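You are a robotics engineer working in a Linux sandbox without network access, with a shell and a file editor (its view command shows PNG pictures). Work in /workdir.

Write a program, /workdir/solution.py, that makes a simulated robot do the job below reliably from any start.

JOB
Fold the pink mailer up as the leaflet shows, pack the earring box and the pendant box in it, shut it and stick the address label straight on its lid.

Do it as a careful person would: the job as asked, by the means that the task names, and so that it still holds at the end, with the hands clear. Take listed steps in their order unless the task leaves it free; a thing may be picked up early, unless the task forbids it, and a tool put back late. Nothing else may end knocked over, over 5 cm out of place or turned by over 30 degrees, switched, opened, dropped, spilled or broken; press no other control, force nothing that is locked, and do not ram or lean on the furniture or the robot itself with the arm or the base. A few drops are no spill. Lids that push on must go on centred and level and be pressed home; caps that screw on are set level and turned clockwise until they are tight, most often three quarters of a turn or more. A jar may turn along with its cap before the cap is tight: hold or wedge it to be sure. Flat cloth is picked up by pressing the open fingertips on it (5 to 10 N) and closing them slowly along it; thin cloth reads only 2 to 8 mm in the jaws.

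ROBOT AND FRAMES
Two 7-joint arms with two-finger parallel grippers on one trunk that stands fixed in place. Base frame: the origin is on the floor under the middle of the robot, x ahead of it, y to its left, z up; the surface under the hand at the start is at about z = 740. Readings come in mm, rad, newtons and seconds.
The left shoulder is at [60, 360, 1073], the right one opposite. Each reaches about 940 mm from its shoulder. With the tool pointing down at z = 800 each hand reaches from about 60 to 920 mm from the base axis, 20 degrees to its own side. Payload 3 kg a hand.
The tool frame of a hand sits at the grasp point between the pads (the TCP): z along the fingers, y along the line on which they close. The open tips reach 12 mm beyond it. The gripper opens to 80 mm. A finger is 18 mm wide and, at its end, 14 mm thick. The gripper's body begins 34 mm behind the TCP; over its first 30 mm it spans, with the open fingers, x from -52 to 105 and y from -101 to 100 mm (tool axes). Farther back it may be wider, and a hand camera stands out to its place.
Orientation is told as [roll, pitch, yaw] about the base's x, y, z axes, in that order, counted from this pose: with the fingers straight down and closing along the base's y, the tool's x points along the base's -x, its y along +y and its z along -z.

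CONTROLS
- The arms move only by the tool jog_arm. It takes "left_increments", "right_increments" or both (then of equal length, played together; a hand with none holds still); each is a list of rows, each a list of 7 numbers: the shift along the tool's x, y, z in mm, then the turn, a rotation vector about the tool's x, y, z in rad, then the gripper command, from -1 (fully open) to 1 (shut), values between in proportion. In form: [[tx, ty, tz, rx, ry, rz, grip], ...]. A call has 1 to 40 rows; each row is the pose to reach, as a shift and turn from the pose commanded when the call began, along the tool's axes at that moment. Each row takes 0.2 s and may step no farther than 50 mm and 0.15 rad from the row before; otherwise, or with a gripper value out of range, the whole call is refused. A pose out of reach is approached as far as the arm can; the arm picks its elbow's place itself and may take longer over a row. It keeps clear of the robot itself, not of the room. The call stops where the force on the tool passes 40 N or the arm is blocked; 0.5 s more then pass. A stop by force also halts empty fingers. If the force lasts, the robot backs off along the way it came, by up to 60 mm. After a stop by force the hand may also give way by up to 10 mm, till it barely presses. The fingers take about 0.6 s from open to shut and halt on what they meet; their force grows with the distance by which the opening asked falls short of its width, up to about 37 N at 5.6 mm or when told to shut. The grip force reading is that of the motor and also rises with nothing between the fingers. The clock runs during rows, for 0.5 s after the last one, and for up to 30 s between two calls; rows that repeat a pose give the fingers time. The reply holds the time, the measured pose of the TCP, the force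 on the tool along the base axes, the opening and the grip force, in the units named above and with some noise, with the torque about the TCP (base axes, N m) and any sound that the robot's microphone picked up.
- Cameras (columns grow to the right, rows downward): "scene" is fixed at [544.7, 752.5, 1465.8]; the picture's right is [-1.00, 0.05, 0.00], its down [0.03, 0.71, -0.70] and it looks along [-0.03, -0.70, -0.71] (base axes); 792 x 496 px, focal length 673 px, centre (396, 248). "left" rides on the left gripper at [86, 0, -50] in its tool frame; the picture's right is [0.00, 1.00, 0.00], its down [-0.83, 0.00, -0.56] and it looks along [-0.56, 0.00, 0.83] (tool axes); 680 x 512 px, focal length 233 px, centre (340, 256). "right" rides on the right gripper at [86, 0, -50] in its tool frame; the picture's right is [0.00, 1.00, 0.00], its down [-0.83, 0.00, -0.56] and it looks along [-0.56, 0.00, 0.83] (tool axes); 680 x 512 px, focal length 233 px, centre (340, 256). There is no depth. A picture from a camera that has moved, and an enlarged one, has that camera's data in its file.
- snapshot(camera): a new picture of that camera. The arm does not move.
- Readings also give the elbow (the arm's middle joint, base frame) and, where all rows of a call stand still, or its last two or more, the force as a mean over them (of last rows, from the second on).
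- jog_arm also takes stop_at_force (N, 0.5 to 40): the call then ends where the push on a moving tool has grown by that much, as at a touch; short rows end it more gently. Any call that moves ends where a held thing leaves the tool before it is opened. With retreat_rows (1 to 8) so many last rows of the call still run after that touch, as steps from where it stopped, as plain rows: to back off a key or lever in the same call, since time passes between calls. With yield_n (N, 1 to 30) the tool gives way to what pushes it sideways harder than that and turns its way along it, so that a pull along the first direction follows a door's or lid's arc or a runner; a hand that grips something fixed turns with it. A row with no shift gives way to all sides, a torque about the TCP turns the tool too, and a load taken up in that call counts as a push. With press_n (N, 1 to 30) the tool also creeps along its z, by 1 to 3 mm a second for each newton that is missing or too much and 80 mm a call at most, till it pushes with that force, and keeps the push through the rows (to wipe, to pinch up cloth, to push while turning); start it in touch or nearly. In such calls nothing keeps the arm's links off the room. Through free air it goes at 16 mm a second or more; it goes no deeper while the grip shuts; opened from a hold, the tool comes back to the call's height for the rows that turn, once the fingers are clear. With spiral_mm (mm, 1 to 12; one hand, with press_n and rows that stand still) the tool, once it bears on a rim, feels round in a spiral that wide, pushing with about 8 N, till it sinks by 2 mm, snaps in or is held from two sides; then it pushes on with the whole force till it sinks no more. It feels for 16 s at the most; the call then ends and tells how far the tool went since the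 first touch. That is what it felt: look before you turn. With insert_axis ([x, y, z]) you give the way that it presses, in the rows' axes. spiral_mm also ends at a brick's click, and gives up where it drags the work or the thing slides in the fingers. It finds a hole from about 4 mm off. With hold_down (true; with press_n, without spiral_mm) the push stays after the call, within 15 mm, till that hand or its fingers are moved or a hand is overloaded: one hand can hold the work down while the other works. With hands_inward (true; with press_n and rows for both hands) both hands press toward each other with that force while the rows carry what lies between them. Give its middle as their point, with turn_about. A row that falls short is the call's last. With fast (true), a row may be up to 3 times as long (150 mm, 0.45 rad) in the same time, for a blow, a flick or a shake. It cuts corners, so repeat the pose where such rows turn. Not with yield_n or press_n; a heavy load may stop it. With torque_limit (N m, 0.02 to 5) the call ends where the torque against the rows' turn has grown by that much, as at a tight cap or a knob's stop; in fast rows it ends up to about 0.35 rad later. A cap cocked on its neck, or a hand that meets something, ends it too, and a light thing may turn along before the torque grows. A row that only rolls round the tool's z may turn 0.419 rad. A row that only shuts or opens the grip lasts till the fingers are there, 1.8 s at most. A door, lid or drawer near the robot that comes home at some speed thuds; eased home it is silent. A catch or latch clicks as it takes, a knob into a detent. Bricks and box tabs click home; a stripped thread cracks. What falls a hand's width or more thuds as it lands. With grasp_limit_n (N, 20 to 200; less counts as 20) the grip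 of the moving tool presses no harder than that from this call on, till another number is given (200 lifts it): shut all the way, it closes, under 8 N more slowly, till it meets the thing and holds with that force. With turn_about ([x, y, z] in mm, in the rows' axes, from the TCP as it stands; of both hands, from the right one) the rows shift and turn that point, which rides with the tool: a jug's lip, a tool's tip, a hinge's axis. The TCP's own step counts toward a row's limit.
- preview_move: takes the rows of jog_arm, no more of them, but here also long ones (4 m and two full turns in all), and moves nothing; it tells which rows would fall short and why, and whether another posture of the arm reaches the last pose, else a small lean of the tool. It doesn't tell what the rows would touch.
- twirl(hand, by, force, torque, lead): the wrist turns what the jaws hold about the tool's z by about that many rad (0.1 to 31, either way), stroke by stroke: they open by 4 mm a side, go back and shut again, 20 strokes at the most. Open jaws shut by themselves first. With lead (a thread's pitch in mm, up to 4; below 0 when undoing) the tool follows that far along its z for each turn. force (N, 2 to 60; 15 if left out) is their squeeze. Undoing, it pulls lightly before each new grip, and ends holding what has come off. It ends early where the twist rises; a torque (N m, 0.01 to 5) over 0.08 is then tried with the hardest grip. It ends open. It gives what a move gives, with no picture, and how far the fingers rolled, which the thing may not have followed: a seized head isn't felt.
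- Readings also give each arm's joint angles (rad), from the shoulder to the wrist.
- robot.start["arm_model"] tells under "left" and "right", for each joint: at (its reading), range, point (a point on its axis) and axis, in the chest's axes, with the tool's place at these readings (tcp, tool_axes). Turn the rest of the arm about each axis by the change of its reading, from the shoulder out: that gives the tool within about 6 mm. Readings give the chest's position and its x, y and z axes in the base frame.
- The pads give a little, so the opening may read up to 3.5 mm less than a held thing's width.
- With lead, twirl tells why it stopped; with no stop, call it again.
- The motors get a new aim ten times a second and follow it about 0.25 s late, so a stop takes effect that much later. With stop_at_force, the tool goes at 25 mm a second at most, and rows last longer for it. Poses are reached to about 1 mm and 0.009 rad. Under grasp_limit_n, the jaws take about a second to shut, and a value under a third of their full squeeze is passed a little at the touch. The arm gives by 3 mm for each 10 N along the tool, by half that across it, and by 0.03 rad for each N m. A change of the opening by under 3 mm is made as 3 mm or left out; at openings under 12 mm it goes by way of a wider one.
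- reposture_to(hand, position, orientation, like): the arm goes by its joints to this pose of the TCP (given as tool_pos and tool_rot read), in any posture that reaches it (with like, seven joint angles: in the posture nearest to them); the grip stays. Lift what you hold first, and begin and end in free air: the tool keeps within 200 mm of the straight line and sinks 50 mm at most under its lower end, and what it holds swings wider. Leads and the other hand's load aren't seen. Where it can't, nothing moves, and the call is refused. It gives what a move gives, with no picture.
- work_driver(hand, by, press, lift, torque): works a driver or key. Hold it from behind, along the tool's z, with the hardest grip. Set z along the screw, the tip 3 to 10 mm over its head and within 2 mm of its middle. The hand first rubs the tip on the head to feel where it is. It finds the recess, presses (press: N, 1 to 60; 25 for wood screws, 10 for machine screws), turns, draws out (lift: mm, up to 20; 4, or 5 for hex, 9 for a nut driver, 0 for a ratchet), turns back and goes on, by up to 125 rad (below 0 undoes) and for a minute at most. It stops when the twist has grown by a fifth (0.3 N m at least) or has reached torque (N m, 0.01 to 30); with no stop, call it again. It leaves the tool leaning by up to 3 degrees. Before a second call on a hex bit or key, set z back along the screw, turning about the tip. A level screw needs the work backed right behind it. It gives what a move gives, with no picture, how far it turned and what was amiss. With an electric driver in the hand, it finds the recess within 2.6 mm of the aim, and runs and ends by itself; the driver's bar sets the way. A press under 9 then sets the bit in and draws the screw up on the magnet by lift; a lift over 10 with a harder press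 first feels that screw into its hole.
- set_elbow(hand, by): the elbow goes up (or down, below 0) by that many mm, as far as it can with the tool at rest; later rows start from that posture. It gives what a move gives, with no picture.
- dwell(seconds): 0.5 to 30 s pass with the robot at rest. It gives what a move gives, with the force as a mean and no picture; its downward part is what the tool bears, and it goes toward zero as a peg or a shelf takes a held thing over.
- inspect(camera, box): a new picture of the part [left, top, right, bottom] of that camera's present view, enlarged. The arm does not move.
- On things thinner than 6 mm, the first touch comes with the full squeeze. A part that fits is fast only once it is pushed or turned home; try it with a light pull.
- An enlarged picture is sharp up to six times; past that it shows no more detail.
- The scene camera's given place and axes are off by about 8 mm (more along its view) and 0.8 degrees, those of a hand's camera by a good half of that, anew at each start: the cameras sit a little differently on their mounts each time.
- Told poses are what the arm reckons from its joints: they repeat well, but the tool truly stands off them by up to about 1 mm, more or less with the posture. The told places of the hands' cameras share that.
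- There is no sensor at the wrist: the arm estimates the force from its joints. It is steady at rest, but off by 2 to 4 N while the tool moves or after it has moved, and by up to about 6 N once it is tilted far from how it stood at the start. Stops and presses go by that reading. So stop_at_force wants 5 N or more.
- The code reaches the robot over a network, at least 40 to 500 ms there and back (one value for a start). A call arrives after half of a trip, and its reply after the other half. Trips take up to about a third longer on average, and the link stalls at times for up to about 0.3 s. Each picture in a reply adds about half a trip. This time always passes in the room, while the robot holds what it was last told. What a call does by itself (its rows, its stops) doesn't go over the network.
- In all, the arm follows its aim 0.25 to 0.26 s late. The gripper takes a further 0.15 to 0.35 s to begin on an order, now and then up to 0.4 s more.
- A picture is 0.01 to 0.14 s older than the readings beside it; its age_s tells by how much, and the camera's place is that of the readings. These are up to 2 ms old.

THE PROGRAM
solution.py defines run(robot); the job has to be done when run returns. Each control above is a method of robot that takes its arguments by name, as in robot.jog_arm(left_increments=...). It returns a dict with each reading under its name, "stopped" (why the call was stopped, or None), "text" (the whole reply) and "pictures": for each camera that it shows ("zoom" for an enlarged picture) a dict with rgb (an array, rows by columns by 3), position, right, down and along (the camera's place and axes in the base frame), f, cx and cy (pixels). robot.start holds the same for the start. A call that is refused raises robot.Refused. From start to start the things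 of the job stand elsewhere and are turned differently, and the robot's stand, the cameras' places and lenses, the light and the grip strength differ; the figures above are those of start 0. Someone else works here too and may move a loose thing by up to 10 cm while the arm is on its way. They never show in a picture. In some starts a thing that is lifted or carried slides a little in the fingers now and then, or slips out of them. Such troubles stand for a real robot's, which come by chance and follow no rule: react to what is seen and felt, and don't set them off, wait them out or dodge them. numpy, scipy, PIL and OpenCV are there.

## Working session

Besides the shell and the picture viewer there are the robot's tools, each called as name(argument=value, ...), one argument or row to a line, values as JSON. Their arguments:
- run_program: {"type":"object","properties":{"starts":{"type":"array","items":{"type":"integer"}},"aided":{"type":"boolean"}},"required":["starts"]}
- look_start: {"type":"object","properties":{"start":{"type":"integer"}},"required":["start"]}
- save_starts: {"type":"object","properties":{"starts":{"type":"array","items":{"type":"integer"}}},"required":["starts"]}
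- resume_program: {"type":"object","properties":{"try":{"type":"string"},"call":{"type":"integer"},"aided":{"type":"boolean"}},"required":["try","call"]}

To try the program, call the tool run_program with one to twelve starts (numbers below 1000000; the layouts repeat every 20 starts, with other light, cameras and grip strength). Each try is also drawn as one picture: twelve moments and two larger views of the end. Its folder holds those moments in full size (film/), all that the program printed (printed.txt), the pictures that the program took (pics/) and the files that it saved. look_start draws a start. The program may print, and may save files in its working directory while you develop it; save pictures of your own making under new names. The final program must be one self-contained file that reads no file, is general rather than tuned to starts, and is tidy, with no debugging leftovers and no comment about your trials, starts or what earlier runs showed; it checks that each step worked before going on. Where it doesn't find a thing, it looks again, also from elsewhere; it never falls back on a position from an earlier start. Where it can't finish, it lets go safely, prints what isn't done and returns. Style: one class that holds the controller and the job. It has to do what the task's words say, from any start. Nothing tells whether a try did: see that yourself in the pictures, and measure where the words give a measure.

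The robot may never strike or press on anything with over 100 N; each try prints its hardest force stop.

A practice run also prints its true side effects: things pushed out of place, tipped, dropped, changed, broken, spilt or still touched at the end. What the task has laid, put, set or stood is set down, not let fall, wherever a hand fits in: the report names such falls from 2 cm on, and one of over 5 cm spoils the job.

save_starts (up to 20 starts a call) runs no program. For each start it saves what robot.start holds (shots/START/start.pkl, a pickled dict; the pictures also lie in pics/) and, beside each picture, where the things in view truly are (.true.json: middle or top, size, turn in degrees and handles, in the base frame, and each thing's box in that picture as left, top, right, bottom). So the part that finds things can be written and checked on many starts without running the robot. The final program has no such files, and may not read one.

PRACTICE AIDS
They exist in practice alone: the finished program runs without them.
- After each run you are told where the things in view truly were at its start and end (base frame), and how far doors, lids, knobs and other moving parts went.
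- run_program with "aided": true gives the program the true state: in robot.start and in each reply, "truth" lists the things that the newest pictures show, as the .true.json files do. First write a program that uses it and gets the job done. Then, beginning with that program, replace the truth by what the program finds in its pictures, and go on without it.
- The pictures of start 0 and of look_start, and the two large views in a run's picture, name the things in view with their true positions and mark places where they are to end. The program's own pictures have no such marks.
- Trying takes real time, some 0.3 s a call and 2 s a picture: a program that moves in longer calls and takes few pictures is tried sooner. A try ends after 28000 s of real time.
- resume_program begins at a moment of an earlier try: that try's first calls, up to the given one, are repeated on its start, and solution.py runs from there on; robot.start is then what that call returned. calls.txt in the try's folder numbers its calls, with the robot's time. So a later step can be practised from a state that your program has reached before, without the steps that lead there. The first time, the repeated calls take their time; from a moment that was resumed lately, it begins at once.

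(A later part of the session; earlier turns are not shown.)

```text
truly, parts that move: pink mailer left inner wall turns from 90 (shut) to 0 (open) degrees: 0 at the start, 0 to 108.4 on the way, 88.7 at the end; pink mailer left back ear turns from 90 (shut) to 0 (open) degrees: 0 at the start, 0 to 150 on the way, 89.5 at the end; pink mailer left wall top turns from 90 (shut) to 0 (open) degrees: 0 at the start, -0.1 to 98.5 on the way, 90.6 at the end; pink mailer left lid wing turns from 90 (shut) to 0 (open) degrees: 0 at the start, -0.2 to 159.3 on the way, 93.8 at the end; pink mailer right inner wall turns from 90 (shut) to 0 (open) degrees: 0 at the start, 0 to 107.4 on the way, 90.5 at the end; pink mailer left outer wall turns from 90 (shut) to 0 (open) degrees: -0 at the start, -0 to 90.4 on the way, 89.5 at the end; pink mailer right wall top turns from 90 (shut) to 0 (open) degrees: 0 at the start, -0.1 to 98.9 on the way, 88.8 at the end; pink mailer right back ear turns from 90 (shut) to 0 (open) degrees: 0 at the start, 0 to 142.7 on the way, 89.5 at the end
Could not fold the left back ear in: the left back ear stands at 14 degrees
The mailer is folded, packed, shut and labelled.

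start 2013: the program ran to its end; ended at 939 s after 494 calls; force stops 0; side effects: none; picture: runs/096_start2013/film.png
truly, at the start (base frame, mm): pink mailer middle [505.0, 15.0, 741.0], turned -96.0 degrees; earring box middle [524.0, 349.0, 760.0], turned -100.0 degrees; pink mailer inside top [509.0, 15.0, 743.0], turned -96.0 degrees; pendant box middle [633.0, 329.0, 760.0], turned -100.0 degrees; address label middle [504.0, -332.0, 815.0], turned -61.0 degrees; order board middle [583.0, 338.0, 745.0], turned -100.0 degrees; pink mailer left inner wall middle [523.0, 195.0, 741.0], turned to 0.0 degrees (shut 90.0, open 0.0); pink mailer left wall top middle [520.0, 162.0, 741.0], turned to 0.0 degrees (shut 90.0, open 0.0); pink mailer left back ear middle [598.0, 110.0, 741.0], turned to 0.0 degrees (shut 90.0, open 0.0); pink mailer left outer wall middle [516.0, 129.0, 741.0], turned to -0.0 degrees (shut 90.0, open 0.0); label feeder middle [541.0, -311.0, 777.0], turned -61.0 degrees; pink mailer left lid wing middle [681.0, 93.0, 741.0], turned to 0.0 degrees (shut 90.0, open 0.0); pink mailer left front ear middle [433.0, 126.0, 741.0], turned to -0.0 degrees (shut 90.0, open 0.0); pink mailer right lid wing middle [663.0, -95.0, 741.0], turned to 0.0 degrees (shut 90.0, open 0.0); pink mailer right back ear middle [578.0, -96.0, 741.0], turned to 0.0 degrees (shut 90.0, open 0.0); pink mailer right inner wall middle [488.0, -165.0, 741.0], turned to 0.0 degrees (shut 90.0, open 0.0)
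truly, at the end (base frame, mm): address label middle [522.0, 11.0, 802.0], turned -91.0 degrees; label feeder middle [541.0, -311.0, 777.0], turned -61.0 degrees; order board middle [583.0, 338.0, 745.0], turned -100.0 degrees; pink mailer left wall top middle [526.0, 112.0, 803.0], turned to 88.3 degrees (shut 90.0, open 0.0); pink mailer left outer wall middle [526.0, 115.0, 772.0], turned to 89.5 degrees (shut 90.0, open 0.0); pink mailer left inner wall middle [526.0, 108.0, 773.0], turned to 91.0 degrees (shut 90.0, open 0.0); pink mailer left lid wing middle [527.0, 102.0, 778.0], turned to 93.6 degrees (shut 90.0, open 0.0); pink mailer right wall top middle [524.0, -48.0, 803.0], turned to 89.6 degrees (shut 90.0, open 0.0); pink mailer lid middle [525.0, 32.0, 800.0], turned to 91.5 degrees (shut 90.0, open 0.0); pink mailer right outer wall middle [524.0, -52.0, 772.0], turned to 89.5 degrees (shut 90.0, open 0.0); pink mailer right inner wall middle [524.0, -45.0, 773.0], turned to 89.7 degrees (shut 90.0, open 0.0); pink mailer right lid wing middle [525.0, -39.0, 778.0], turned to 91.8 degrees (shut 90.0, open 0.0); pink mailer front wall middle [471.0, 33.0, 772.0], turned to 89.4 degrees (shut 90.0, open 0.0); pink mailer back wall middle [578.0, 31.0, 772.0], turned to 91.0 degrees (shut 90.0, open 0.0)
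truly, parts that move: pink mailer left inner wall turns from 90 (shut) to 0 (open) degrees: 0 at the start, 0 to 107.5 on the way, 91 at the end; pink mailer left wall top turns from 90 (shut) to 0 (open) degrees: 0 at the start, -0.1 to 98.9 on the way, 88.3 at the end; pink mailer left back ear turns from 90 (shut) to 0 (open) degrees: 0 at the start, 0 to 149.5 on the way, 89.5 at the end; pink mailer left outer wall turns from 90 (shut) to 0 (open) degrees: -0 at the start, -0 to 90.4 on the way, 89.5 at the end; pink mailer left lid wing turns from 90 (shut) to 0 (open) degrees: 0 at the start, -0.2 to 159 on the way, 93.6 at the end; pink mailer left front ear turns from 90 (shut) to 0 (open) degrees: -0 at the start, -29.7 to 147.2 on the way, 89.5 at the end; pink mailer right lid wing turns from 90 (shut) to 0 (open) degrees: 0 at the start, 0 to 156.2 on the way, 91.8 at the end; pink mailer right back ear turns from 90 (shut) to 0 (open) degrees: 0 at the start, 0 to 145 on the way, 89.5 at the end
The mailer is folded, packed, shut and labelled.

start 2014: the program ran to its end; ended at 1008 s after 550 calls; force stops 1, the hardest at 40 N; side effects: none; picture: runs/096_start2014/film.png
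truly, at the start (base frame, mm): pink mailer middle [511.0, -32.0, 741.0], turned -104.0 degrees; earring box middle [495.0, 351.0, 760.0], turned -103.0 degrees; pink mailer inside top [515.0, -33.0, 743.0], turned -104.0 degrees; pendant box middle [602.0, 326.0, 760.0], turned -103.0 degrees; address label middle [538.0, -306.0, 815.0], turned -99.0 degrees; order board middle [553.0, 337.0, 745.0], turned -103.0 degrees; label feeder middle [581.0, -313.0, 777.0], turned -99.0 degrees; pink mailer right lid wing middle [651.0, -164.0, 741.0], turned to 0.0 degrees (shut 90.0, open 0.0); pink mailer left inner wall middle [555.0, 144.0, 741.0], turned to 0.0 degrees (shut 90.0, open 0.0); pink mailer left front ear middle [455.0, 89.0, 741.0], turned to -0.0 degrees (shut 90.0, open 0.0); pink mailer right back ear middle [567.0, -153.0, 741.0], turned to 0.0 degrees (shut 90.0, open 0.0); pink mailer left wall top middle [547.0, 111.0, 741.0], turned to 0.0 degrees (shut 90.0, open 0.0); pink mailer lid middle [673.0, -72.0, 741.0], turned to -0.0 degrees (shut 90.0, open 0.0); pink mailer left outer wall middle [538.0, 79.0, 741.0], turned to -0.0 degrees (shut 90.0, open 0.0); pink mailer tuck flap middle [750.0, -92.0, 741.0], turned to -0.0 degrees (shut 90.0, open 0.0); pink mailer back wall middle [593.0, -52.0, 741.0], turned to -0.0 degrees (shut 90.0, open 0.0)
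truly, at the end (base frame, mm): address label middle [519.0, 13.0, 802.0], turned -89.0 degrees; label feeder middle [581.0, -313.0, 777.0], turned -100.0 degrees; order board middle [553.0, 337.0, 745.0], turned -103.0 degrees; pink mailer left wall top middle [520.0, 114.0, 803.0], turned to 87.3 degrees (shut 90.0, open 0.0); pink mailer left outer wall middle [520.0, 118.0, 772.0], turned to 89.6 degrees (shut 90.0, open 0.0); pink mailer left inner wall middle [520.0, 111.0, 773.0], turned to 92.0 degrees (shut 90.0, open 0.0); pink mailer right wall top middle [522.0, -46.0, 803.0], turned to 88.0 degrees (shut 90.0, open 0.0); pink mailer lid middle [521.0, 34.0, 800.0], turned to 91.5 degrees (shut 90.0, open 0.0); pink mailer right outer wall middle [522.0, -49.0, 772.0], turned to 89.5 degrees (shut 90.0, open 0.0); pink mailer right inner wall middle [522.0, -42.0, 773.0], turned to 91.4 degrees (shut 90.0, open 0.0); pink mailer right lid wing middle [523.0, -37.0, 778.0], turned to 91.8 degrees (shut 90.0, open 0.0); pink mailer front wall middle [466.0, 33.0, 772.0], turned to 89.4 degrees (shut 90.0, open 0.0); pink mailer tuck flap middle [469.0, 33.0, 771.0], turned to 88.1 degrees (shut 90.0, open 0.0); pink mailer back wall middle [574.0, 35.0, 772.0], turned to 91.0 degrees (shut 90.0, open 0.0); black jar lid middle [660.0, 590.0, 747.0], turned 90.0 degrees
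truly, parts that move: pink mailer right lid wing turns from 90 (shut) to 0 (open) degrees: 0 at the start, 0 to 156.1 on the way, 91.8 at the end; pink mailer left inner wall turns from 90 (shut) to 0 (open) degrees: 0 at the start, 0 to 107.4 on the way, 92 at the end; pink mailer left front ear turns from 90 (shut) to 0 (open) degrees: -0 at the start, -35.2 to 146.1 on the way, 89.5 at the end; pink mailer right back ear turns from 90 (shut) to 0 (open) degrees: 0 at the start, 0 to 144.1 on the way, 89.5 at the end; pink mailer left wall top turns from 90 (shut) to 0 (open) degrees: 0 at the start, -0.1 to 97.7 on the way, 87.3 at the end; pink mailer lid turns from 90 (shut) to 0 (open) degrees: -0 at the start, -1.5 to 91.5 on the way, 91.5 at the end; pink mailer left outer wall turns from 90 (shut) to 0 (open) degrees: -0 at the start, -0 to 90.4 on the way, 89.6 at the end; pink mailer tuck flap turns from 90 (shut) to 0 (open) degrees: -0 at the start, -0 to 114.5 on the way, 88.1 at the end
Could not fold the front wall up: the front wall stands at 9 degrees
The mailer is folded, packed, shut and labelled.

start 2015: the program ran to its end; ended at 918 s after 493 calls; force stops 0; side effects: none; picture: runs/096_start2015/film.png
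truly, at the start (base frame, mm): pink mailer middle [510.0, -29.0, 741.0], turned -100.0 degrees; earring box middle [483.0, 326.0, 760.0], turned -99.0 degrees; pink mailer inside top [514.0, -30.0, 743.0], turned -100.0 degrees; pendant box middle [591.0, 309.0, 760.0], turned -99.0 degrees; address label middle [560.0, -311.0, 815.0], turned -105.0 degrees; order board middle [542.0, 316.0, 745.0], turned -99.0 degrees; pink mailer right wall top middle [484.0, -175.0, 741.0], turned to 0.0 degrees (shut 90.0, open 0.0); pink mailer right back ear middle [574.0, -146.0, 741.0], turned to 0.0 degrees (shut 90.0, open 0.0); pink mailer right outer wall middle [490.0, -142.0, 741.0], turned to -0.0 degrees (shut 90.0, open 0.0); pink mailer right inner wall middle [478.0, -208.0, 741.0], turned to 0.0 degrees (shut 90.0, open 0.0); label feeder middle [601.0, -322.0, 777.0], turned -105.0 degrees; pink mailer right lid wing middle [659.0, -151.0, 741.0], turned to 0.0 degrees (shut 90.0, open 0.0); pink mailer right front ear middle [410.0, -117.0, 741.0], turned to -0.0 degrees (shut 90.0, open 0.0); pink mailer back wall middle [593.0, -44.0, 741.0], turned to -0.0 degrees (shut 90.0, open 0.0); pink mailer lid middle [675.0, -58.0, 741.0], turned to -0.0 degrees (shut 90.0, open 0.0); pink mailer left inner wall middle [541.0, 149.0, 741.0], turned to 0.0 degrees (shut 90.0, open 0.0)
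truly, at the end (base frame, mm): address label middle [518.0, 12.0, 802.0], turned -89.0 degrees; label feeder middle [601.0, -322.0, 777.0], turned -105.0 degrees; order board middle [542.0, 316.0, 745.0], turned -99.0 degrees; pink mailer left wall top middle [519.0, 113.0, 803.0], turned to 86.8 degrees (shut 90.0, open 0.0); pink mailer left outer wall middle [519.0, 117.0, 772.0], turned to 89.6 degrees (shut 90.0, open 0.0); pink mailer left inner wall middle [519.0, 109.0, 773.0], turned to 92.5 degrees (shut 90.0, open 0.0); pink mailer left lid wing middle [520.0, 103.0, 778.0], turned to 96.0 degrees (shut 90.0, open 0.0); pink mailer right wall top middle [521.0, -47.0, 803.0], turned to 89.6 degrees (shut 90.0, open 0.0); pink mailer lid middle [520.0, 33.0, 800.0], turned to 91.5 degrees (shut 90.0, open 0.0); pink mailer right outer wall middle [521.0, -51.0, 772.0], turned to 89.5 degrees (shut 90.0, open 0.0); pink mailer right inner wall middle [521.0, -43.0, 773.0], turned to 89.7 degrees (shut 90.0, open 0.0); pink mailer right lid wing middle [522.0, -39.0, 778.0], turned to 90.1 degrees (shut 90.0, open 0.0); pink mailer front wall middle [466.0, 32.0, 772.0], turned to 89.4 degrees (shut 90.0, open 0.0); pink mailer back wall middle [573.0, 34.0, 772.0], turned to 91.0 degrees (shut 90.0, open 0.0); black jar lid middle [660.0, 590.0, 747.0], turned 90.0 degrees
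truly, parts that move: pink mailer right wall top turns from 90 (shut) to 0 (open) degrees: 0 at the start, -0.2 to 98.9 on the way, 89.6 at the end; pink mailer right back ear turns from 90 (shut) to 0 (open) degrees: 0 at the start, 0 to 145.6 on the way, 89.5 at the end; pink mailer right outer wall turns from 90 (shut) to 0 (open) degrees: -0 at the start, -0 to 90.4 on the way, 89.5 at the end; pink mailer right inner wall turns from 90 (shut) to 0 (open) degrees: 0 at the start, 0 to 107.6 on the way, 89.7 at the end; pink mailer right lid wing turns from 90 (shut) to 0 (open) degrees: 0 at the start, 0 to 153.4 on the way, 90.1 at the end; pink mailer right front ear turns from 90 (shut) to 0 (open) degrees: -0 at the start, -36.7 to 146 on the way, 89.5 at the end; pink mailer back wall turns from 90 (shut) to 0 (open) degrees: -0 at the start, -0 to 91.3 on the way, 91 at the end; pink mailer lid turns from 90 (shut) to 0 (open) degrees: -0 at the start, -1.7 to 91.5 on the way, 91.5 at the end
The mailer is folded, packed, shut and labelled.

start 2016: the program ran to its end; ended at 947 s after 485 calls; force stops 0; side effects: none; picture: runs/096_start2016/film.png
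truly, at the start (base frame, mm): pink mailer middle [473.0, -6.0, 741.0], turned -65.0 degrees; earring box middle [489.0, 330.0, 760.0], turned -86.0 degrees; pink mailer inside top [476.0, -4.0, 743.0], turned -65.0 degrees; pendant box middle [599.0, 338.0, 760.0], turned -86.0 degrees; address label middle [543.0, -299.0, 815.0], turned -102.0 degrees; pink mailer right inner wall middle [548.0, -171.0, 741.0], turned to 0.0 degrees (shut 90.0, open 0.0); pink mailer right wall top middle [535.0, -140.0, 741.0], turned to 0.0 degrees (shut 90.0, open 0.0); pink mailer right outer wall middle [520.0, -110.0, 741.0], turned to -0.0 degrees (shut 90.0, open 0.0); label feeder middle [585.0, -308.0, 777.0], turned -102.0 degrees; pink mailer right front ear middle [441.0, -135.0, 741.0], turned to -0.0 degrees (shut 90.0, open 0.0); order board middle [549.0, 334.0, 745.0], turned -86.0 degrees; pink mailer right back ear middle [591.0, -65.0, 741.0], turned to 0.0 degrees (shut 90.0, open 0.0); pink mailer front wall middle [396.0, -41.0, 741.0], turned to 0.0 degrees (shut 90.0, open 0.0); pink mailer back wall middle [549.0, 29.0, 741.0], turned to -0.0 degrees (shut 90.0, open 0.0); pink mailer left lid wing middle [585.0, 150.0, 741.0], turned to 0.0 degrees (shut 90.0, open 0.0); pink mailer right lid wing middle [664.0, -22.0, 741.0], turned to 0.0 degrees (shut 90.0, open 0.0)
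truly, at the end (base frame, mm): address label middle [519.0, 13.0, 802.0], turned -90.0 degrees; label feeder middle [585.0, -308.0, 777.0], turned -102.0 degrees; order board middle [549.0, 334.0, 745.0], turned -86.0 degrees; pink mailer left wall top middle [522.0, 115.0, 803.0], turned to 87.1 degrees (shut 90.0, open 0.0); pink mailer left outer wall middle [522.0, 119.0, 772.0], turned to 89.6 degrees (shut 90.0, open 0.0); pink mailer left inner wall middle [522.0, 111.0, 773.0], turned to 92.2 degrees (shut 90.0, open 0.0); pink mailer left lid wing middle [523.0, 106.0, 778.0], turned to 92.8 degrees (shut 90.0, open 0.0); pink mailer right wall top middle [520.0, -45.0, 803.0], turned to 88.1 degrees (shut 90.0, open 0.0); pink mailer lid middle [521.0, 35.0, 800.0], turned to 91.5 degrees (shut 90.0, open 0.0); pink mailer right outer wall middle [520.0, -49.0, 772.0], turned to 89.5 degrees (shut 90.0, open 0.0); pink mailer right inner wall middle [520.0, -41.0, 773.0], turned to 91.2 degrees (shut 90.0, open 0.0); pink mailer right lid wing middle [521.0, -37.0, 778.0], turned to 90.6 degrees (shut 90.0, open 0.0); pink mailer front wall middle [467.0, 36.0, 772.0], turned to 89.4 degrees (shut 90.0, open 0.0); pink mailer tuck flap middle [470.0, 35.0, 771.0], turned to 88.1 degrees (shut 90.0, open 0.0); pink mailer back wall middle [574.0, 34.0, 772.0], turned to 91.0 degrees (shut 90.0, open 0.0); black jar lid middle [660.0, 590.0, 747.0], turned 90.0 degrees
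truly, parts that move: pink mailer right inner wall turns from 90 (shut) to 0 (open) degrees: 0 at the start, 0 to 108.9 on the way, 91.2 at the end; pink mailer right wall top turns from 90 (shut) to 0 (open) degrees: 0 at the start, -0.2 to 98.3 on the way, 88.1 at the end; pink mailer right outer wall turns from 90 (shut) to 0 (open) degrees: -0 at the start, -0 to 90.4 on the way, 89.5 at the end; pink mailer right front ear turns from 90 (shut) to 0 (open) degrees: -0 at the start, -30.1 to 146.7 on the way, 89.5 at the end; pink mailer right back ear turns from 90 (shut) to 0 (open) degrees: 0 at the start, 0 to 144.1 on the way, 89.5 at the end; pink mailer front wall turns from 90 (shut) to 0 (open) degrees: 0 at the start, 0 to 147.5 on the way, 89.4 at the end; pink mailer back wall turns from 90 (shut) to 0 (open) degrees: -0 at the start, -0 to 91.3 on the way, 91 at the end; pink mailer left lid wing turns from 90 (shut) to 0 (open) degrees: 0 at the start, -0.3 to 157.5 on the way, 92.8 at the end
The mailer is folded, packed, shut and labelled.

start 2017: the program ran to its end; ended at 988 s after 506 calls; force stops 2, the hardest at 43 N; side effects: none; picture: runs/096_start2017/film.png
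truly, at the start (base frame, mm): pink mailer middle [478.0, -8.0, 741.0], turned -93.0 degrees; earring box middle [499.0, 317.0, 760.0], turned -87.0 degrees; pink mailer inside top [482.0, -8.0, 743.0], turned -93.0 degrees; pendant box middle [609.0, 323.0, 760.0], turned -87.0 degrees; address label middle [530.0, -325.0, 815.0], turned -87.0 degrees; label feeder middle [573.0, -323.0, 777.0], turned -87.0 degrees; pink mailer left inner wall middle [486.0, 173.0, 741.0], turned to 0.0 degrees (shut 90.0, open 0.0); order board middle [559.0, 320.0, 745.0], turned -87.0 degrees; pink mailer left wall top middle [485.0, 140.0, 741.0], turned to 0.0 degrees (shut 90.0, open 0.0); pink mailer right lid wing middle [642.0, -110.0, 741.0], turned to 0.0 degrees (shut 90.0, open 0.0); pink mailer right back ear middle [557.0, -115.0, 741.0], turned to 0.0 degrees (shut 90.0, open 0.0); pink mailer left outer wall middle [483.0, 106.0, 741.0], turned to -0.0 degrees (shut 90.0, open 0.0); pink mailer right inner wall middle [470.0, -189.0, 741.0], turned to 0.0 degrees (shut 90.0, open 0.0); pink mailer left back ear middle [566.0, 92.0, 741.0], turned to 0.0 degrees (shut 90.0, open 0.0); pink mailer right wall top middle [472.0, -156.0, 741.0], turned to 0.0 degrees (shut 90.0, open 0.0); pink mailer right outer wall middle [473.0, -122.0, 741.0], turned to -0.0 degrees (shut 90.0, open 0.0)
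truly, at the end (base frame, mm): address label middle [519.0, 10.0, 802.0], turned -91.0 degrees; label feeder middle [573.0, -323.0, 777.0], turned -88.0 degrees; order board middle [559.0, 320.0, 745.0], turned -87.0 degrees; pink mailer left wall top middle [523.0, 112.0, 803.0], turned to 88.1 degrees (shut 90.0, open 0.0); pink mailer left outer wall middle [523.0, 116.0, 772.0], turned to 89.5 degrees (shut 90.0, open 0.0); pink mailer left inner wall middle [523.0, 108.0, 773.0], turned to 91.2 degrees (shut 90.0, open 0.0); pink mailer right wall top middle [521.0, -48.0, 803.0], turned to 88.0 degrees (shut 90.0, open 0.0); pink mailer lid middle [522.0, 32.0, 800.0], turned to 91.5 degrees (shut 90.0, open 0.0); pink mailer right outer wall middle [521.0, -51.0, 772.0], turned to 89.5 degrees (shut 90.0, open 0.0); pink mailer right inner wall middle [521.0, -44.0, 773.0], turned to 91.4 degrees (shut 90.0, open 0.0); pink mailer right lid wing middle [522.0, -40.0, 778.0], turned to 89.6 degrees (shut 90.0, open 0.0); pink mailer front wall middle [468.0, 33.0, 772.0], turned to 89.4 degrees (shut 90.0, open 0.0); pink mailer tuck flap middle [471.0, 33.0, 771.0], turned to 88.1 degrees (shut 90.0, open 0.0); pink mailer back wall middle [575.0, 31.0, 772.0], turned to 91.0 degrees (shut 90.0, open 0.0); black jar lid middle [660.0, 590.0, 747.0], turned 90.0 degrees
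truly, parts that move: pink mailer left inner wall turns from 90 (shut) to 0 (open) degrees: 0 at the start, 0 to 107.2 on the way, 91.2 at the end; pink mailer left wall top turns from 90 (shut) to 0 (open) degrees: 0 at the start, -0.1 to 98.4 on the way, 88.1 at the end; pink mailer right lid wing turns from 90 (shut) to 0 (open) degrees: 0 at the start, 0 to 152.5 on the way, 89.6 at the end; pink mailer right back ear turns from 90 (shut) to 0 (open) degrees: 0 at the start, 0 to 145.3 on the way, 89.5 at the end; pink mailer left outer wall turns from 90 (shut) to 0 (open) degrees: -0 at the start, -0 to 90.4 on the way, 89.5 at the end; pink mailer right inner wall turns from 90 (shut) to 0 (open) degrees: 0 at the start, 0 to 108.9 on the way, 91.4 at the end; pink mailer left back ear turns from 90 (shut) to 0 (open) degrees: 0 at the start, 0 to 151.3 on the way, 89.5 at the end; pink mailer right wall top turns from 90 (shut) to 0 (open) degrees: 0 at the start, -0.1 to 99.5 on the way, 88 at the end
The mailer is folded, packed, shut and labelled.

start 2018: the program ran to its end; ended at 928 s after 496 calls; force stops 0; side effects: none; picture: runs/096_start2018/film.png
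truly, at the start (base frame, mm): pink mailer middle [510.0, 23.0, 741.0], turned -113.0 degrees; earring box middle [504.0, 337.0, 760.0], turned -97.0 degrees; pink mailer inside top [513.0, 21.0, 743.0], turned -113.0 degrees; pendant box middle [614.0, 324.0, 760.0], turned -97.0 degrees; address label middle [517.0, -332.0, 815.0], turned -77.0 degrees; order board middle [564.0, 330.0, 745.0], turned -97.0 degrees; pink mailer right lid wing middle [627.0, -130.0, 741.0], turned to 0.0 degrees (shut 90.0, open 0.0); pink mailer lid middle [664.0, -43.0, 741.0], turned to -0.0 degrees (shut 90.0, open 0.0); pink mailer tuck flap middle [736.0, -74.0, 741.0], turned to -0.0 degrees (shut 90.0, open 0.0); pink mailer right back ear middle [545.0, -105.0, 741.0], turned to 0.0 degrees (shut 90.0, open 0.0); pink mailer back wall middle [588.0, -10.0, 741.0], turned to -0.0 degrees (shut 90.0, open 0.0); black jar lid middle [660.0, 590.0, 747.0], turned 90.0 degrees; label feeder middle [558.0, -322.0, 777.0], turned -77.0 degrees; pink mailer left inner wall middle [581.0, 189.0, 741.0], turned to 0.0 degrees (shut 90.0, open 0.0); pink mailer left lid wing middle [701.0, 44.0, 741.0], turned to 0.0 degrees (shut 90.0, open 0.0); pink mailer right outer wall middle [465.0, -82.0, 741.0], turned to -0.0 degrees (shut 90.0, open 0.0)
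truly, at the end (base frame, mm): pink mailer middle [519.0, 33.0, 741.0], turned -91.0 degrees; address label middle [516.0, 11.0, 802.0], turned -92.0 degrees; label feeder middle [558.0, -322.0, 777.0], turned -77.0 degrees; order board middle [564.0, 330.0, 745.0], turned -97.0 degrees; pink mailer left wall top middle [520.0, 113.0, 803.0], turned to 89.0 degrees (shut 90.0, open 0.0); pink mailer left outer wall middle [520.0, 116.0, 772.0], turned to 89.5 degrees (shut 90.0, open 0.0); pink mailer left inner wall middle [520.0, 109.0, 773.0], turned to 90.3 degrees (shut 90.0, open 0.0); pink mailer right wall top middle [517.0, -48.0, 803.0], turned to 88.4 degrees (shut 90.0, open 0.0); pink mailer lid middle [519.0, 33.0, 800.0], turned to 91.5 degrees (shut 90.0, open 0.0); pink mailer right outer wall middle [517.0, -51.0, 772.0], turned to 89.5 degrees (shut 90.0, open 0.0); pink mailer right inner wall middle [517.0, -44.0, 773.0], turned to 90.9 degrees (shut 90.0, open 0.0); pink mailer right lid wing middle [518.0, -39.0, 778.0], turned to 91.4 degrees (shut 90.0, open 0.0); pink mailer front wall middle [464.0, 34.0, 772.0], turned to 89.4 degrees (shut 90.0, open 0.0); pink mailer tuck flap middle [467.0, 34.0, 771.0], turned to 88.1 degrees (shut 90.0, open 0.0); pink mailer back wall middle [572.0, 32.0, 772.0], turned to 91.0 degrees (shut 90.0, open 0.0); black jar lid middle [660.0, 590.0, 747.0], turned 90.0 degrees
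truly, parts that move: pink mailer right lid wing turns from 90 (shut) to 0 (open) degrees: 0 at the start, 0 to 155.5 on the way, 91.4 at the end; pink mailer lid turns from 90 (shut) to 0 (open) degrees: -0 at the start, -1.5 to 91.5 on the way, 91.5 at the end; pink mailer tuck flap turns from 90 (shut) to 0 (open) degrees: -0 at the start, -0 to 118.3 on the way, 88.1 at the end; pink mailer right back ear turns from 90 (shut) to 0 (open) degrees: 0 at the start, 0 to 144.5 on the way, 89.5 at the end; pink mailer back wall turns from 90 (shut) to 0 (open) degrees: -0 at the start, -0 to 91.3 on the way, 91 at the end; pink mailer left inner wall turns from 90 (shut) to 0 (open) degrees: 0 at the start, 0 to 107.7 on the way, 90.3 at the end; pink mailer left lid wing turns from 90 (shut) to 0 (open) degrees: 0 at the start, -0.3 to 161.9 on the way, 95.2 at the end; pink mailer right outer wall turns from 90 (shut) to 0 (open) degrees: -0 at the start, -0 to 90.4 on the way, 89.5 at the end
The mailer is folded, packed, shut and labelled.

start 2019: the program ran to its end; ended at 949 s after 493 calls; force stops 0; side effects: none; picture: runs/096_start2019/film.png
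truly, at the start (base frame, mm): pink mailer middle [487.0, 14.0, 741.0], turned -93.0 degrees; earring box middle [492.0, 302.0, 760.0], turned -78.0 degrees; pink mailer inside top [491.0, 14.0, 743.0], turned -93.0 degrees; pendant box middle [600.0, 326.0, 760.0], turned -78.0 degrees; address label middle [512.0, -291.0, 815.0], turned -103.0 degrees; pink mailer right lid wing middle [649.0, -90.0, 741.0], turned to 0.0 degrees (shut 90.0, open 0.0); pink mailer right back ear middle [564.0, -95.0, 741.0], turned to 0.0 degrees (shut 90.0, open 0.0); pink mailer lid middle [655.0, 4.0, 741.0], turned to -0.0 degrees (shut 90.0, open 0.0); pink mailer back wall middle [572.0, 9.0, 741.0], turned to -0.0 degrees (shut 90.0, open 0.0); label feeder middle [554.0, -300.0, 777.0], turned -103.0 degrees; pink mailer tuck flap middle [734.0, -1.0, 741.0], turned to -0.0 degrees (shut 90.0, open 0.0); pink mailer right outer wall middle [481.0, -100.0, 741.0], turned to -0.0 degrees (shut 90.0, open 0.0); pink mailer right wall top middle [479.0, -134.0, 741.0], turned to 0.0 degrees (shut 90.0, open 0.0); pink mailer right inner wall middle [477.0, -167.0, 741.0], turned to 0.0 degrees (shut 90.0, open 0.0); order board middle [551.0, 315.0, 745.0], turned -78.0 degrees; pink mailer left lid wing middle [661.0, 98.0, 741.0], turned to 0.0 degrees (shut 90.0, open 0.0)
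truly, at the end (base frame, mm): address label middle [520.0, 7.0, 802.0], turned -89.0 degrees; label feeder middle [554.0, -300.0, 777.0], turned -103.0 degrees; order board middle [551.0, 315.0, 745.0], turned -78.0 degrees; pink mailer left wall top middle [522.0, 108.0, 803.0], turned to 87.9 degrees (shut 90.0, open 0.0); pink mailer left outer wall middle [522.0, 112.0, 772.0], turned to 89.5 degrees (shut 90.0, open 0.0); pink mailer left inner wall middle [522.0, 105.0, 773.0], turned to 91.4 degrees (shut 90.0, open 0.0); pink mailer left lid wing middle [523.0, 99.0, 778.0], turned to 93.0 degrees (shut 90.0, open 0.0); pink mailer right wall top middle [523.0, -52.0, 803.0], turned to 89.3 degrees (shut 90.0, open 0.0); pink mailer right outer wall middle [523.0, -55.0, 772.0], turned to 89.5 degrees (shut 90.0, open 0.0); pink mailer lid middle [523.0, 28.0, 800.0], turned to 91.5 degrees (shut 90.0, open 0.0); pink mailer right inner wall middle [523.0, -48.0, 773.0], turned to 90.0 degrees (shut 90.0, open 0.0); pink mailer right lid wing middle [524.0, -43.0, 778.0], turned to 91.3 degrees (shut 90.0, open 0.0); pink mailer front wall middle [468.0, 28.0, 772.0], turned to 89.4 degrees (shut 90.0, open 0.0); pink mailer tuck flap middle [471.0, 28.0, 771.0], turned to 88.1 degrees (shut 90.0, open 0.0); pink mailer back wall middle [576.0, 29.0, 772.0], turned to 91.0 degrees (shut 90.0, open 0.0)
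truly, parts that move: pink mailer right lid wing turns from 90 (shut) to 0 (open) degrees: 0 at the start, 0 to 155.2 on the way, 91.3 at the end; pink mailer right back ear turns from 90 (shut) to 0 (open) degrees: 0 at the start, 0 to 144.3 on the way, 89.5 at the end; pink mailer lid turns from 90 (shut) to 0 (open) degrees: -0 at the start, -1.6 to 91.5 on the way, 91.5 at the end; pink mailer back wall turns from 90 (shut) to 0 (open) degrees: -0 at the start, -0 to 91.3 on the way, 91 at the end; pink mailer tuck flap turns from 90 (shut) to 0 (open) degrees: -0 at the start, -0 to 115.2 on the way, 88.1 at the end; pink mailer right outer wall turns from 90 (shut) to 0 (open) degrees: -0 at the start, -0 to 90.4 on the way, 89.5 at the end; pink mailer right wall top turns from 90 (shut) to 0 (open) degrees: 0 at the start, -0.2 to 99.5 on the way, 89.3 at the end; pink mailer right inner wall turns from 90 (shut) to 0 (open) degrees: 0 at the start, 0 to 106.9 on the way, 90 at the end
The mailer is folded, packed, shut and labelled.
```

```bash
cd /workdir; sed -n '/=== 15/,$p' runs/096_start2011/log.txt | cut -c1-230 | sed -e 's/  */ /g' | head -110
```

```text
=== 15 fold the tuck flap and right lid wing #363 t=664
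 m#364 park:792,fold_tuck_and_wing:1278 l[-299.4 -37.8 260. ] e[-0.8 0.1 -0.4] a0.2 F[ 1 0 -2] g80.0 oF[ 1 0 -1] q4:0.48 
 m#365 park:792,fold_tuck_and_wing:1278 r[360.6 -44. 260. ] e[ 0.3 -0. 0.7] a0.2 F[ 0 0 -2] g80.0 oF[ 1 0 -1] q4:0.48 
 m#367 fold_tuck_and_wing:1279 l[-170. -60. 130.] e[-0.3 0.2 0. ] a0.3 F[-1 -1 -1] g80.0 oF[ 0 1 -1] q4:0.41 
 L#369 fold_tuck_and_wing:1280 l sh0.90 (519.8,32.7,-90.2)±0.2 err[ 1.8 -0.3 -0.2] tilt0 lwt=92±3/88
 m#370 fold_tuck_and_wing:1281 l[-117.3 55. 186.2] e[-0.8 1. -0. ] a0.2 F[-2 2 -1] g29.8 oF[ 1 2 -1] q4:0.80 
 m#372 settle:762,fold_tuck_and_wing:1282 l[-60. 55. 146.] e[0.7 0.2 0.1] a0.2 F[ 0 4 -3] g29.8 oF[ 1 1 -1] q4:0.85 
 m#372 fold_tuck_and_wing:1282 l[-60. 55. 146.] e[0.7 0.2 0.1] a0.2 F[ 0 4 -3] g29.8 oF[ 1 1 -1] q4:0.85 
 m#373 pinch:775,fold_tuck_and_wing:1283 l[-60. 55. 146.] e[0.7 0.2 0.1] a0.2 F[ 0 4 -3] g2.9 oF[ 1 1 -1] q4:0.85 
 m#374 fold_tuck_and_wing:1285 r[ 35. 82.5 204. ] e[-0.7 0.5 -0.2] a0.2 F[2 0 0] g0.0 oF[ 2 3 -3] q4:1.18 
 m#375 fold_tuck_and_wing:1286 r[ 35. 70.5 204. ] e[ 0. -0.4 -0.2] a0.2 F[1 1 0] g0.0 oF[ 2 3 -2] q4:1.13 
 m#376 fold_tuck_and_wing:1287 r[ 35. 14.1 157.8] e[ 0.1 4. 10. ] a0.9 F[ 4 6 15] g0.0 oF[ 1 -3 -1] q4:0.92 
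 m#378 fold_tuck_and_wing:1289 r[ 35. 34.8 199.9] e[ 0.3 -0.2 -0.2] a0.1 F[0 0 0] g0.0 oF[ 0 1 -1] q4:1.00 
 m#379 fold_tuck_and_wing:1290 r[200. 60. 260.] e[-0.3 -0.2 0. ] a0.0 F[ 0 0 -2] g0.0 oF[ 0 2 -1] q4:0.87 
 m#380 fold_wing:1262,fold_tuck_and_wing:1291 r[109. 83.9 122. ] e[0.4 0.6 0.2] a0.1 F[ 2 0 -1] g0.0 oF[1 2 0] q4:1.04 
 m#381 fold_wing:1263,fold_tuck_and_wing:1291 r[109. 71.9 122. ] e[-0.1 0.2 -0. ] a0.1 F[ 2 1 -2] g0.0 oF[1 2 0] q4:1.00 
 m#382 fold_wing:1264,fold_tuck_and_wing:1291 r[ 43.6 29.7 122. ] e[0.8 0.1 0.2] a0.3 F[ 5 -1 -2] g0.0 oF[-1 3 -3] q5:0.61 
 m#384 fold_wing:1266,fold_tuck_and_wing:1291 r[ 90.6 21.6 122. ] e[0.1 0.3 0.1] a0.2 F[ 1 1 -3] g0.0 oF[ 1 2 -3] q4:0.77 
 m#385 fold_wing:1267,fold_tuck_and_wing:1291 r[170.6 21.6 182. ] e[ 0.6 -0.4 0.3] a0.1 F[ 1 1 -3] g0.0 oF[ 3 1 -3] q4:0.65 
 m#386 fold_tuck_and_wing:1292 r[200. 10. 260.] e[0.2 0.2 0.4] a0.2 F[ 2 1 -1] g0.0 oF[ 1 2 -3] q4:0.75 
 m#387 fold_tuck_and_wing:1293 l[-60. 55. 146.] e[0.3 0.4 0.1] a0.2 F[ 1 1 -3] g29.9 oF[ 1 1 -1] q4:0.85 
 m#388 fold_tuck_and_wing:1294 l[-117.3 55. 186.2] e[0. 0.1 0.1] a0.2 F[ 1 2 -3] g29.9 oF[ 1 1 -1] q4:0.80 
 m#389 check_flaps:1271,fold_tuck_and_wing:1295 l[-230. -10. 200.] e[ 0.3 -0.3 -0.2] a0.5 F[ 1 2 -2] g79.8 oF[ 2 1 -1] q4:0.52 
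 m#390 check_flaps:1272,fold_tuck_and_wing:1295 r[ -0. 10. 260.] e[ 0.2 -0.2 0.1] a0.4 F[2 1 0] g80.0 oF[ 1 3 -2] q4:1.15 
 L#392 check_flaps:1273,fold_tuck_and_wing:1295 r sh0.93 (522.2,34.4,-90.2)±0.3 err[ 1.2 0.4 -0.2] tilt0 tf*=53±0/54 rlw*=90±1/91 rwt=95±2/90
=== 16 fold the left lid wing #392 t=740
 m#393 fold_left_wing:1299 r[ 20. -30. 260.] e[ 0.4 -0. -0.4] a0.2 F[ 0 2 -2] g40.0 oF[ 1 2 -3] q4:0.98 
 m#394 fold_left_wing:1300 l[-230. -10. 200.] e[ 0.6 -0.8 -0.1] a0.4 F[ 1 2 -2] g79.8 oF[ 0 2 -2] q4:0.53 
 L#396 fold_left_wing:1301 l sh0.93 (521.2,33.4,-90.2)±0.3 err[ 0.2 -0.6 -0.2] tilt0 tf*=52±11/54 rwt=96±3/90
 m#397 fold_left_wing:1303 r[ 20. -19. 229.2] e[ 0.2 -0.4 0.3] a0.4 F[ 1 1 -1] g40.0 oF[ 0 2 -2] q4:0.71 
 m#398 fold_left_wing:1304 r[ 20. 27.3 191. ] e[ 0.3 0.4 -0.1] a0.2 F[-1 0 -2] g40.0 oF[ 0 1 -3] q4:0.83 
 m#399 pinch:775,fold_left_wing:1305 r[ 20. 27.3 191. ] e[ 0.4 0.4 -0.4] a0.1 F[ 0 0 -2] g2.9 oF[ 0 1 -3] q4:0.83 
 m#400 fold_left_wing:1306 r[ 20. 27.3 188. ] e[-0. 0.4 2.1] a0.5 F[0 0 2] g2.9 oF[ 0 1 -3] q4:0.83 
 m#401 fold_wing:1262,fold_left_wing:1307 l[-109. 83.9 122. ] e[ 0.5 -0.1 -0.2] a0.4 F[-1 1 0] g0.0 oF[0 0 3] q4:0.99 
 m#402 fold_wing:1263,fold_left_wing:1307 l[-109. 71.9 122. ] e[ 0.4 -0.1 0.1] a0.4 F[ 0 3 -2] g0.0 oF[1 0 3] q4:0.95 
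 m#403 fold_wing:1264,fold_left_wing:1307 l[-43.6 29.7 122. ] e[-0. 0.3 0.7] a0.5 F[-4 1 -4] g0.0 oF[3 2 3] q4:0.71 
 m#405 fold_wing:1266,fold_left_wing:1307 l[-90.6 21.6 122. ] e[ 0.2 -0.5 0.5] a0.1 F[ 2 4 -2] g0.0 oF[2 1 4] q4:0.70 
 m#406 fold_wing:1267,fold_left_wing:1307 l[-170.6 21.6 182. ] e[ 1.1 0.1 -0.2] a0.1 F[ 0 2 -3] g0.0 oF[1 1 4] q4:0.63 
 m#407 fold_left_wing:1308 r[ 20. 27.3 191. ] e[ 0.2 -0.2 -0.4] a0.2 F[ 0 1 -1] g2.9 oF[ 0 2 -3] q4:0.83 
 m#408 fold_left_wing:1309 r[ 20. 27.3 191. ] e[ 0.2 -0.1 -0.3] a0.2 F[ 0 2 -1] g39.8 oF[ 0 2 -3] q4:0.83 
 m#409 fold_left_wing:1310 r[ 20. -11.3 222.8] e[-0.2 -0.3 -0.4] a0.2 F[ 0 1 -2] g39.8 oF[ 0 2 -3] q4:0.73 
 m#410 fold_left_wing:1311 r[ 20. -30. 260.] e[-0.5 -0.5 0.4] a0.3 F[ 1 1 -2] g39.8 oF[ 0 1 -4] q4:0.98 
 m#411 check_flaps:1271,fold_left_wing:1312 l[-230. -10. 200.] e[ 0.8 -0.1 -0.2] a0.4 F[ 4 3 -1] g79.7 oF[ 2 1 -2] q4:0.53 
 m#412 check_flaps:1272,fold_left_wing:1312 r[ -0. 10. 260.] e[-0.2 0.1 0.4] a0.2 F[ 1 0 -2] g79.8 oF[ 1 1 -1] q4:1.15 
 L#414 check_flaps:1273,fold_left_wing:1312 r sh0.93 (521.1,33.6,-90.1)±0.3 err[ 0.1 -0.4 -0.1] tilt0 tf*=50±1/51 llw*=95±1/94 rwt=95±2/90
=== 17 shut the lid #414 t=789
 m#415 shut_lid:1330 l[-230. -10. 200.] e[1.4 0.4 0. ] a0.2 F[ 1 1 -1] g79.7 oF[ 1 0 -2] q4:0.53 
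 m#416 shut_lid:1331 r[ 0. 0. 260.] e[0.3 0.3 0.3] a0.5 F[ 1 0 -2] g79.8 oF[ 1 0 -1] q4:1.12 
 L#418 shut_lid:1333 l sh0.90 (520.6,33.7,-90.1)±0.4 err[-0.4 -0.3 -0.1] tilt0 l=5±1/-1 tf*=46±11/51 rwt=96±3/90
 m#419 swing_lid:1319,shut_lid:1334 r[ 0. 52.8 211.9] e[-0.6 0. -0.4] a0.2 F[ 0 2 -1] g43.8 oF[ 0 1 -2] q4:1.19 
 m#421 swing_lid:1320,shut_lid:1334 r[ -0. -24.3 78.9] e[-0.5 0.2 0.2] a0.3 F[1 0 0] g43.8 oF[ 2 0 -2] q4:0.87 
 m#422 swing_lid:1324,shut_lid:1334 r[ 0. -36.4 63.3] e[-0.6 0.2 4.4] a0.4 F[ 6 -3 10] g43.4 oF[ 2 0 -2] q4:0.96 
 m#424 swing_lid:1327,shut_lid:1334 r[ 0. -36.4 71.3] e[-0.4 -0.2 0.2] a0.0 F[2 1 0] g43.8 oF[ 2 0 -2] q4:0.96 
 m#425 swing_lid:1327,shut_lid:1334 r[ 0. -36.4 90. ] e[-0.4 -0.5 0.4] a0.0 F[ 1 1 -1] g43.8 oF[ 2 1 -2] q4:0.95 
 m#426 shut_lid:1336 r[ -0. -35. 105.] e[-0.2 -0.4 0.3] a0.1 F[ 1 1 -1] g0.0 oF[ 2 2 -2] q4:0.95 
 m#427 shut_lid:1337 r[ -0. -35. 67.] e[ 0. -0.4 0.4] a0.2 F[1 2 0] g0.0 oF[ 2 2 -2] q4:0.96 
 m#428 shut_lid:1338 r[ -0. -35. 57.] e[0. 0.5 8.1] a0.7 F[ 5 -1 17] g0.0 oF[ 2 2 -2] q4:0.96 
 m#429 shut_lid:1339 r[ -0. -35. 65.] e[0.1 0.1 1.6] a0.2 F[1 0 4] g0.0 oF[ 2 1 -2] q4:0.96 
 m#430 shut_lid:1339 r[ -0. -35. 200.] e[ 0.2 -0.2 0.4] a0.2 F[ 0 2 -2] g0.0 oF[ 3 1 -1] q4:0.96 
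 m#431 park:792,shut_lid:1340 r[363.8 -40. 260. ] e[ 0.4 -0.4 0. ] a0.1 F[ 1 0 -2] g80.0 oF[ 1 1 -2] q4:0.48 
 m#433 shut_lid:1341 l[-170. -20. 110.] e[ 1. 0. -0.3] a0.2 F[-1 0 -1] g79.7 oF[ 0 1 -2] q4:0.50 
 L#435 shut_lid:1342 l sh0.76 (553.2,32.9,-88.4)±0.3 err[ 2.2 -0.1 1.6] tilt0 bw=88±0/91 l*=58±1/53 tf=100±1/44
RECOVER 435
 m#439 let_go:660,recover:642,recover:1457,require:872,shut_lid:1343 l[-171. -47.6 109.7] e[0. 0. 0.] a0.0 F[-1 0 -1] g79.7 oF[ 0 1 -2] q4:0.50 
 m#440 let_go:662,recover:642,recover:1457,require:872,shut_lid:1343 l[-176.1 -47.4 123.8] e[-0.4 -0.2 0.5] a0.0 F[ 3 1 -2] g79.7 oF[ 0 1 -2] q4:0.50 
 m#441 let_go:663,recover:642,recover:1457,require:872,shut_lid:1343 l[-193.2 -46.8 170.8] e[-0.1 -0.1 0.2] a0.0 F[ 1 1 -3] g79.7 oF[ 0 1 -2] q4:0.50 
 m#442 let_go:660,recover:642,recover:1457,require:872,shut_lid:1343 r[360.5 -84.2 260.1] e[ 0. 0.1 -0.1] a0.0 F[ 0 1 -2] g80.0 oF[ 1 1 -2] q4:0.48 
 m#443 let_go:662,recover:642,recover:1457,require:872,shut_lid:1343 r[360.5 -84.2 275.1] e[ 0.3 0.1 -0.3] a0.0 F[ 1 1 -2] g80.0 oF[ 1 1 -2] q4:0.50 
 m#444 let_go:663,recover:642,recover:1457,require:872,shut_lid:1343 r[360.5 -84.2 325.1] e[ 0. 0.6 -0.1] a0.0 F[ 1 0 -2] g80.0 oF[ 1 1 -3] q4:0.58 
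 m#445 let_go:666,recover:642,recover:1457,require:872,shut_lid:1343 l[-193.2 -46.8 178.8] e[-0.2 -0.2 0.4] a0.0 F[-1 2 -3] g79.7 oF[ 1 0 -2] q4:0.50 
 m#446 let_go:666,recover:642,recover:1457,require:872,shut_lid:1343 l[-193.2 -46.8 240. ] e[-0.1 -0.5 -0.4] a0.0 F[ 1 2 -3] g79.7 oF[ 1 0 -2] q4:0.54 
 m#447 park:792,let_go:668,recover:642,recover:1457,require:872,shut_lid:1343 l[-299. -64.7 260. ] e[-0.5 -0.2 0.1] a0.4 F[ 2 1 -2] g79.7 oF[ 2 0 -2] q4:0.48 
 m#449 let_go:666,recover:642,recover:1457,require:872,shut_lid:1343 r[360.5 -84.2 333.1] e[ 0.3 0.4 -0.4] a0.0 F[ 2 1 -1] g80.0 oF[ 1 2 -1] q4:0.59 
 m#450 let_go:666,recover:642,recover:1457,require:872,shut_lid:1343 r[360.5 -84.2 345.1] e[0.1 0.5 0.1] a0.1 F[ 1 0 -2] g80.0 oF[ 1 2 -1] q4:0.62 
 m#451 park:792,let_go:668,recover:642,recover:1457,require:872,shut_lid:1343 r[360.7 -83.6 260. ] e[-0.1 0.2 0.5] a0.3 F[1 0 0] g80.0 oF[1 1 0] q4:0.48 
 L#455 recover:647,recover:1457,require:872,shut_lid:1343 r sh0.78 (552.3,33.6,-90.3)±0.2 err[ 1.3 0.6 -0.3] tilt0 l*=52±0/53 tf=103±1/44 rwt=95±2/90
 L#455 recover:647,recover:1457,require:872,shut_lid:1343 r sh0.87 (552.3,33.6,-90.3)±0.2 err[ 1.3 0.6 -0.3] tilt0 l*=52±0/53 tf=103±1/44 rwt=95±2/90
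PRINT Could not shut the lid: the lid stands at 52 degrees
RECOVER 455
 m#459 let_go:660,recover:642,recover:1457 l[-295.5 -73.1 260.3] e[-0. -0. 0.] a0.0 F[1 1 0] g79.7 oF[1 0 0] q4:0.48 
 m#460 let_go:662,recover:642,recover:1457 l[-295.6 -73.1 275.3] e[-0.1 -0.4 -0.7] a0.0 F[ 1 1 -1] g79.7 oF[1 0 0] q4:0.50 
 m#461 let_go:663,recover:642,recover:1457 l[-295.7 -73.1 325.3] e[-0.1 -0.3 -0.2] a0.1 F[ 0 1 -3] g79.7 oF[1 1 0] q4:0.58 
 m#462 let_go:660,recover:642,recover:1457 r[364.3 -69.9 259.9] e[0. 0. 0.1] a0.0 F[1 1 0] g80.0 oF[ 0 1 -3] q4:0.48 
 m#463 let_go:662,recover:642,recover:1457 r[364.3 -69.9 274.9] e[-0.1 -0.1 0.3] a0.0 F[ 1 0 -2] g80.0 oF[ 0 1 -3] q4:0.50 
 m#464 let_go:663,recover:642,recover:1457 r[364.3 -69.8 324.9] e[-0.5 0.6 0.1] a0.0 F[ 1 0 -2] g80.0 oF[ 0 1 -3] q4:0.58 
 m#465 let_go:666,recover:642,recover:1457 l[-295.7 -73.1 333.3] e[ 0.1 -0.8 -0.8] a0.0 F[ 0 1 -4] g79.7 oF[ 1 0 -2] q4:0.59 
 m#466 let_go:666,recover:642,recover:1457 l[-295.7 -73.1 345.3] e[-0.1 -0.3 -0.1] a0.1 F[ 3 0 -3] g79.7 oF[ 1 0 -2] q4:0.62 
 m#467 park:792,let_go:668,recover:642,recover:1457 l[-296. -73.8 260. ] e[-0.5 -0. -0.6] a0.2 F[1 1 0] g79.7 oF[ 1 0 -1] q4:0.48 
 m#468 let_go:666,recover:642,recover:1457 r[364.3 -69.8 332.9] e[-0.2 -0.4 0.3] a0.0 F[ 0 0 -2] g80.0 oF[ 1 1 -1] q4:0.60 
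 m#469 let_go:666,recover:642,recover:1457 r[364.3 -69.8 344.9] e[-0.1 -0.4 -0.2] a0.0 F[ 2 2 -1] g80.0 oF[ 1 1 -1] q4:0.62 
 m#470 park:792,let_go:668,recover:642,recover:1457 r[363.9 -70.5 260. ] e[-0.4 -0.3 0. ] a0.3 F[ 1 1 -1] g80.0 oF[ 1 2 -1] q4:0.48 
 L#474 recover:647,recover:1457 r sh0.88 (552.1,33.5,-90.2)±0.2 err[ 1.1 0.5 -0.2] tilt0 l*=56±0/53 tf*=82±1/44 rwt=95±2/90
 L#474 recover:647,recover:1457 r sh0.90 (552.1,33.4,-90.1)±0.2 err[ 1.1 0.4 -0.1] tilt0 l*=52±0/53 tf*=45±1/44 rwt=95±2/90
 m#475 shut_lid:1330 l[-230. -10. 200.] e[-0. -0. 0.] a0.2 F[ 0 0 -2] g79.7 oF[ 1 1 -1] q4:0.63 
 m#476 shut_lid:1331 r[ 0. 0. 260.] e[-0.8 -1.2 0.5] a0.3 F[ 1 0 -2] g80.0 oF[ 1 1 -2] q4:1.21 
 L#478 shut_lid:1333 l sh0.95 (551.3,33.3,-90.1)±0.3 err[ 0.3 0.3 -0.1] tilt0 fw=96±1/91 tf*=44±1/44 rwt=95±3/90
 m#479 swing_lid:1319,shut_lid:1334 r[ -0. -48.6 156.4] e[-0.6 -1.2 0.1] a0.3 F[ 0 1 -2] g44.0 oF[ 1 1 -1] q4:0.80 
 m#480 swing_lid:1320,shut_lid:1334 r[ -0. -24.3 78.9] e[-0.3 -0.1 0.4] a0.4 F[ 1 0 -1] g44.0 oF[ 0 1 -2] q4:0.94 
 m#481 swing_lid:1324,shut_lid:1334 r[ 0. -36.4 63.3] e[-0.7 -0. 4.1] a0.7 F[ 4 -3 9] g43.5 oF[ 0 1 -2] q4:1.04 
 m#483 swing_lid:1327,shut_lid:1334 r[ 0. -36.4 71.3] e[-0.8 -0.3 0.6] a0.3 F[1 2 1] g44.2 oF[ 0 1 -2] q4:1.04 
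 m#484 swing_lid:1327,shut_lid:1334 r[ 0. -36.4 90. ] e[-0.3 -0.9 0.3] a0.4 F[ 0 1 -1] g44.0 oF[ 0 1 -1] q4:1.03 
 m#485 shut_lid:1336 r[ 0. -35. 105.] e[-0.7 -0.5 0. ] a0.2 F[ 2 1 -1] g0.0 oF[ 1 0 -1] q4:1.04 
 m#486 shut_lid:1337 r[ 0. -35. 67.] e[-0.7 -0.5 0.1] a0.2 F[2 0 0] g0.0 oF[ 0 0 -1] q4:1.05 
 m#487 shut_lid:1338 r[ 0. -35. 57.] e[-0.6 -1.1 1.4] a0.3 F[2 0 3] g0.0 oF[ 0 0 -1] q4:1.05 
 m#488 shut_lid:1339 r[ 0. -35. 65.] e[-0.7 -0.6 0.6] a0.2 F[1 0 0] g0.0 oF[ 0 0 -1] q4:1.05 
 m#489 shut_lid:1339 r[ 0. -35. 200.] e[ 0.1 -0.9 0.4] a0.2 F[ 2 0 -1] g0.0 oF[ 0 1 -2] q4:1.05 
 m#490 park:792,shut_lid:1340 r[363.5 -70.7 260. ] e[-0.4 -0.6 0.2] a0.4 F[ 1 0 -1] g80.0 oF[ 1 1 -3] q4:0.47 
 m#492 shut_lid:1341 l[-170. -20. 110.] e[-0.5 -0. -0.8] a0.1 F[ 0 2 -1] g79.7 oF[ 2 0 -2] q4:0.61 
 L#494 shut_lid:1342 l sh0.76 (591.3,32.5,-90.0)±0.3 err[ 0.3 -0.5 -0. ] tilt0 fw=97±1/91 l*=53±1/54 tf=99±1/54 rwt=95±3/90
RECOVER 494
```

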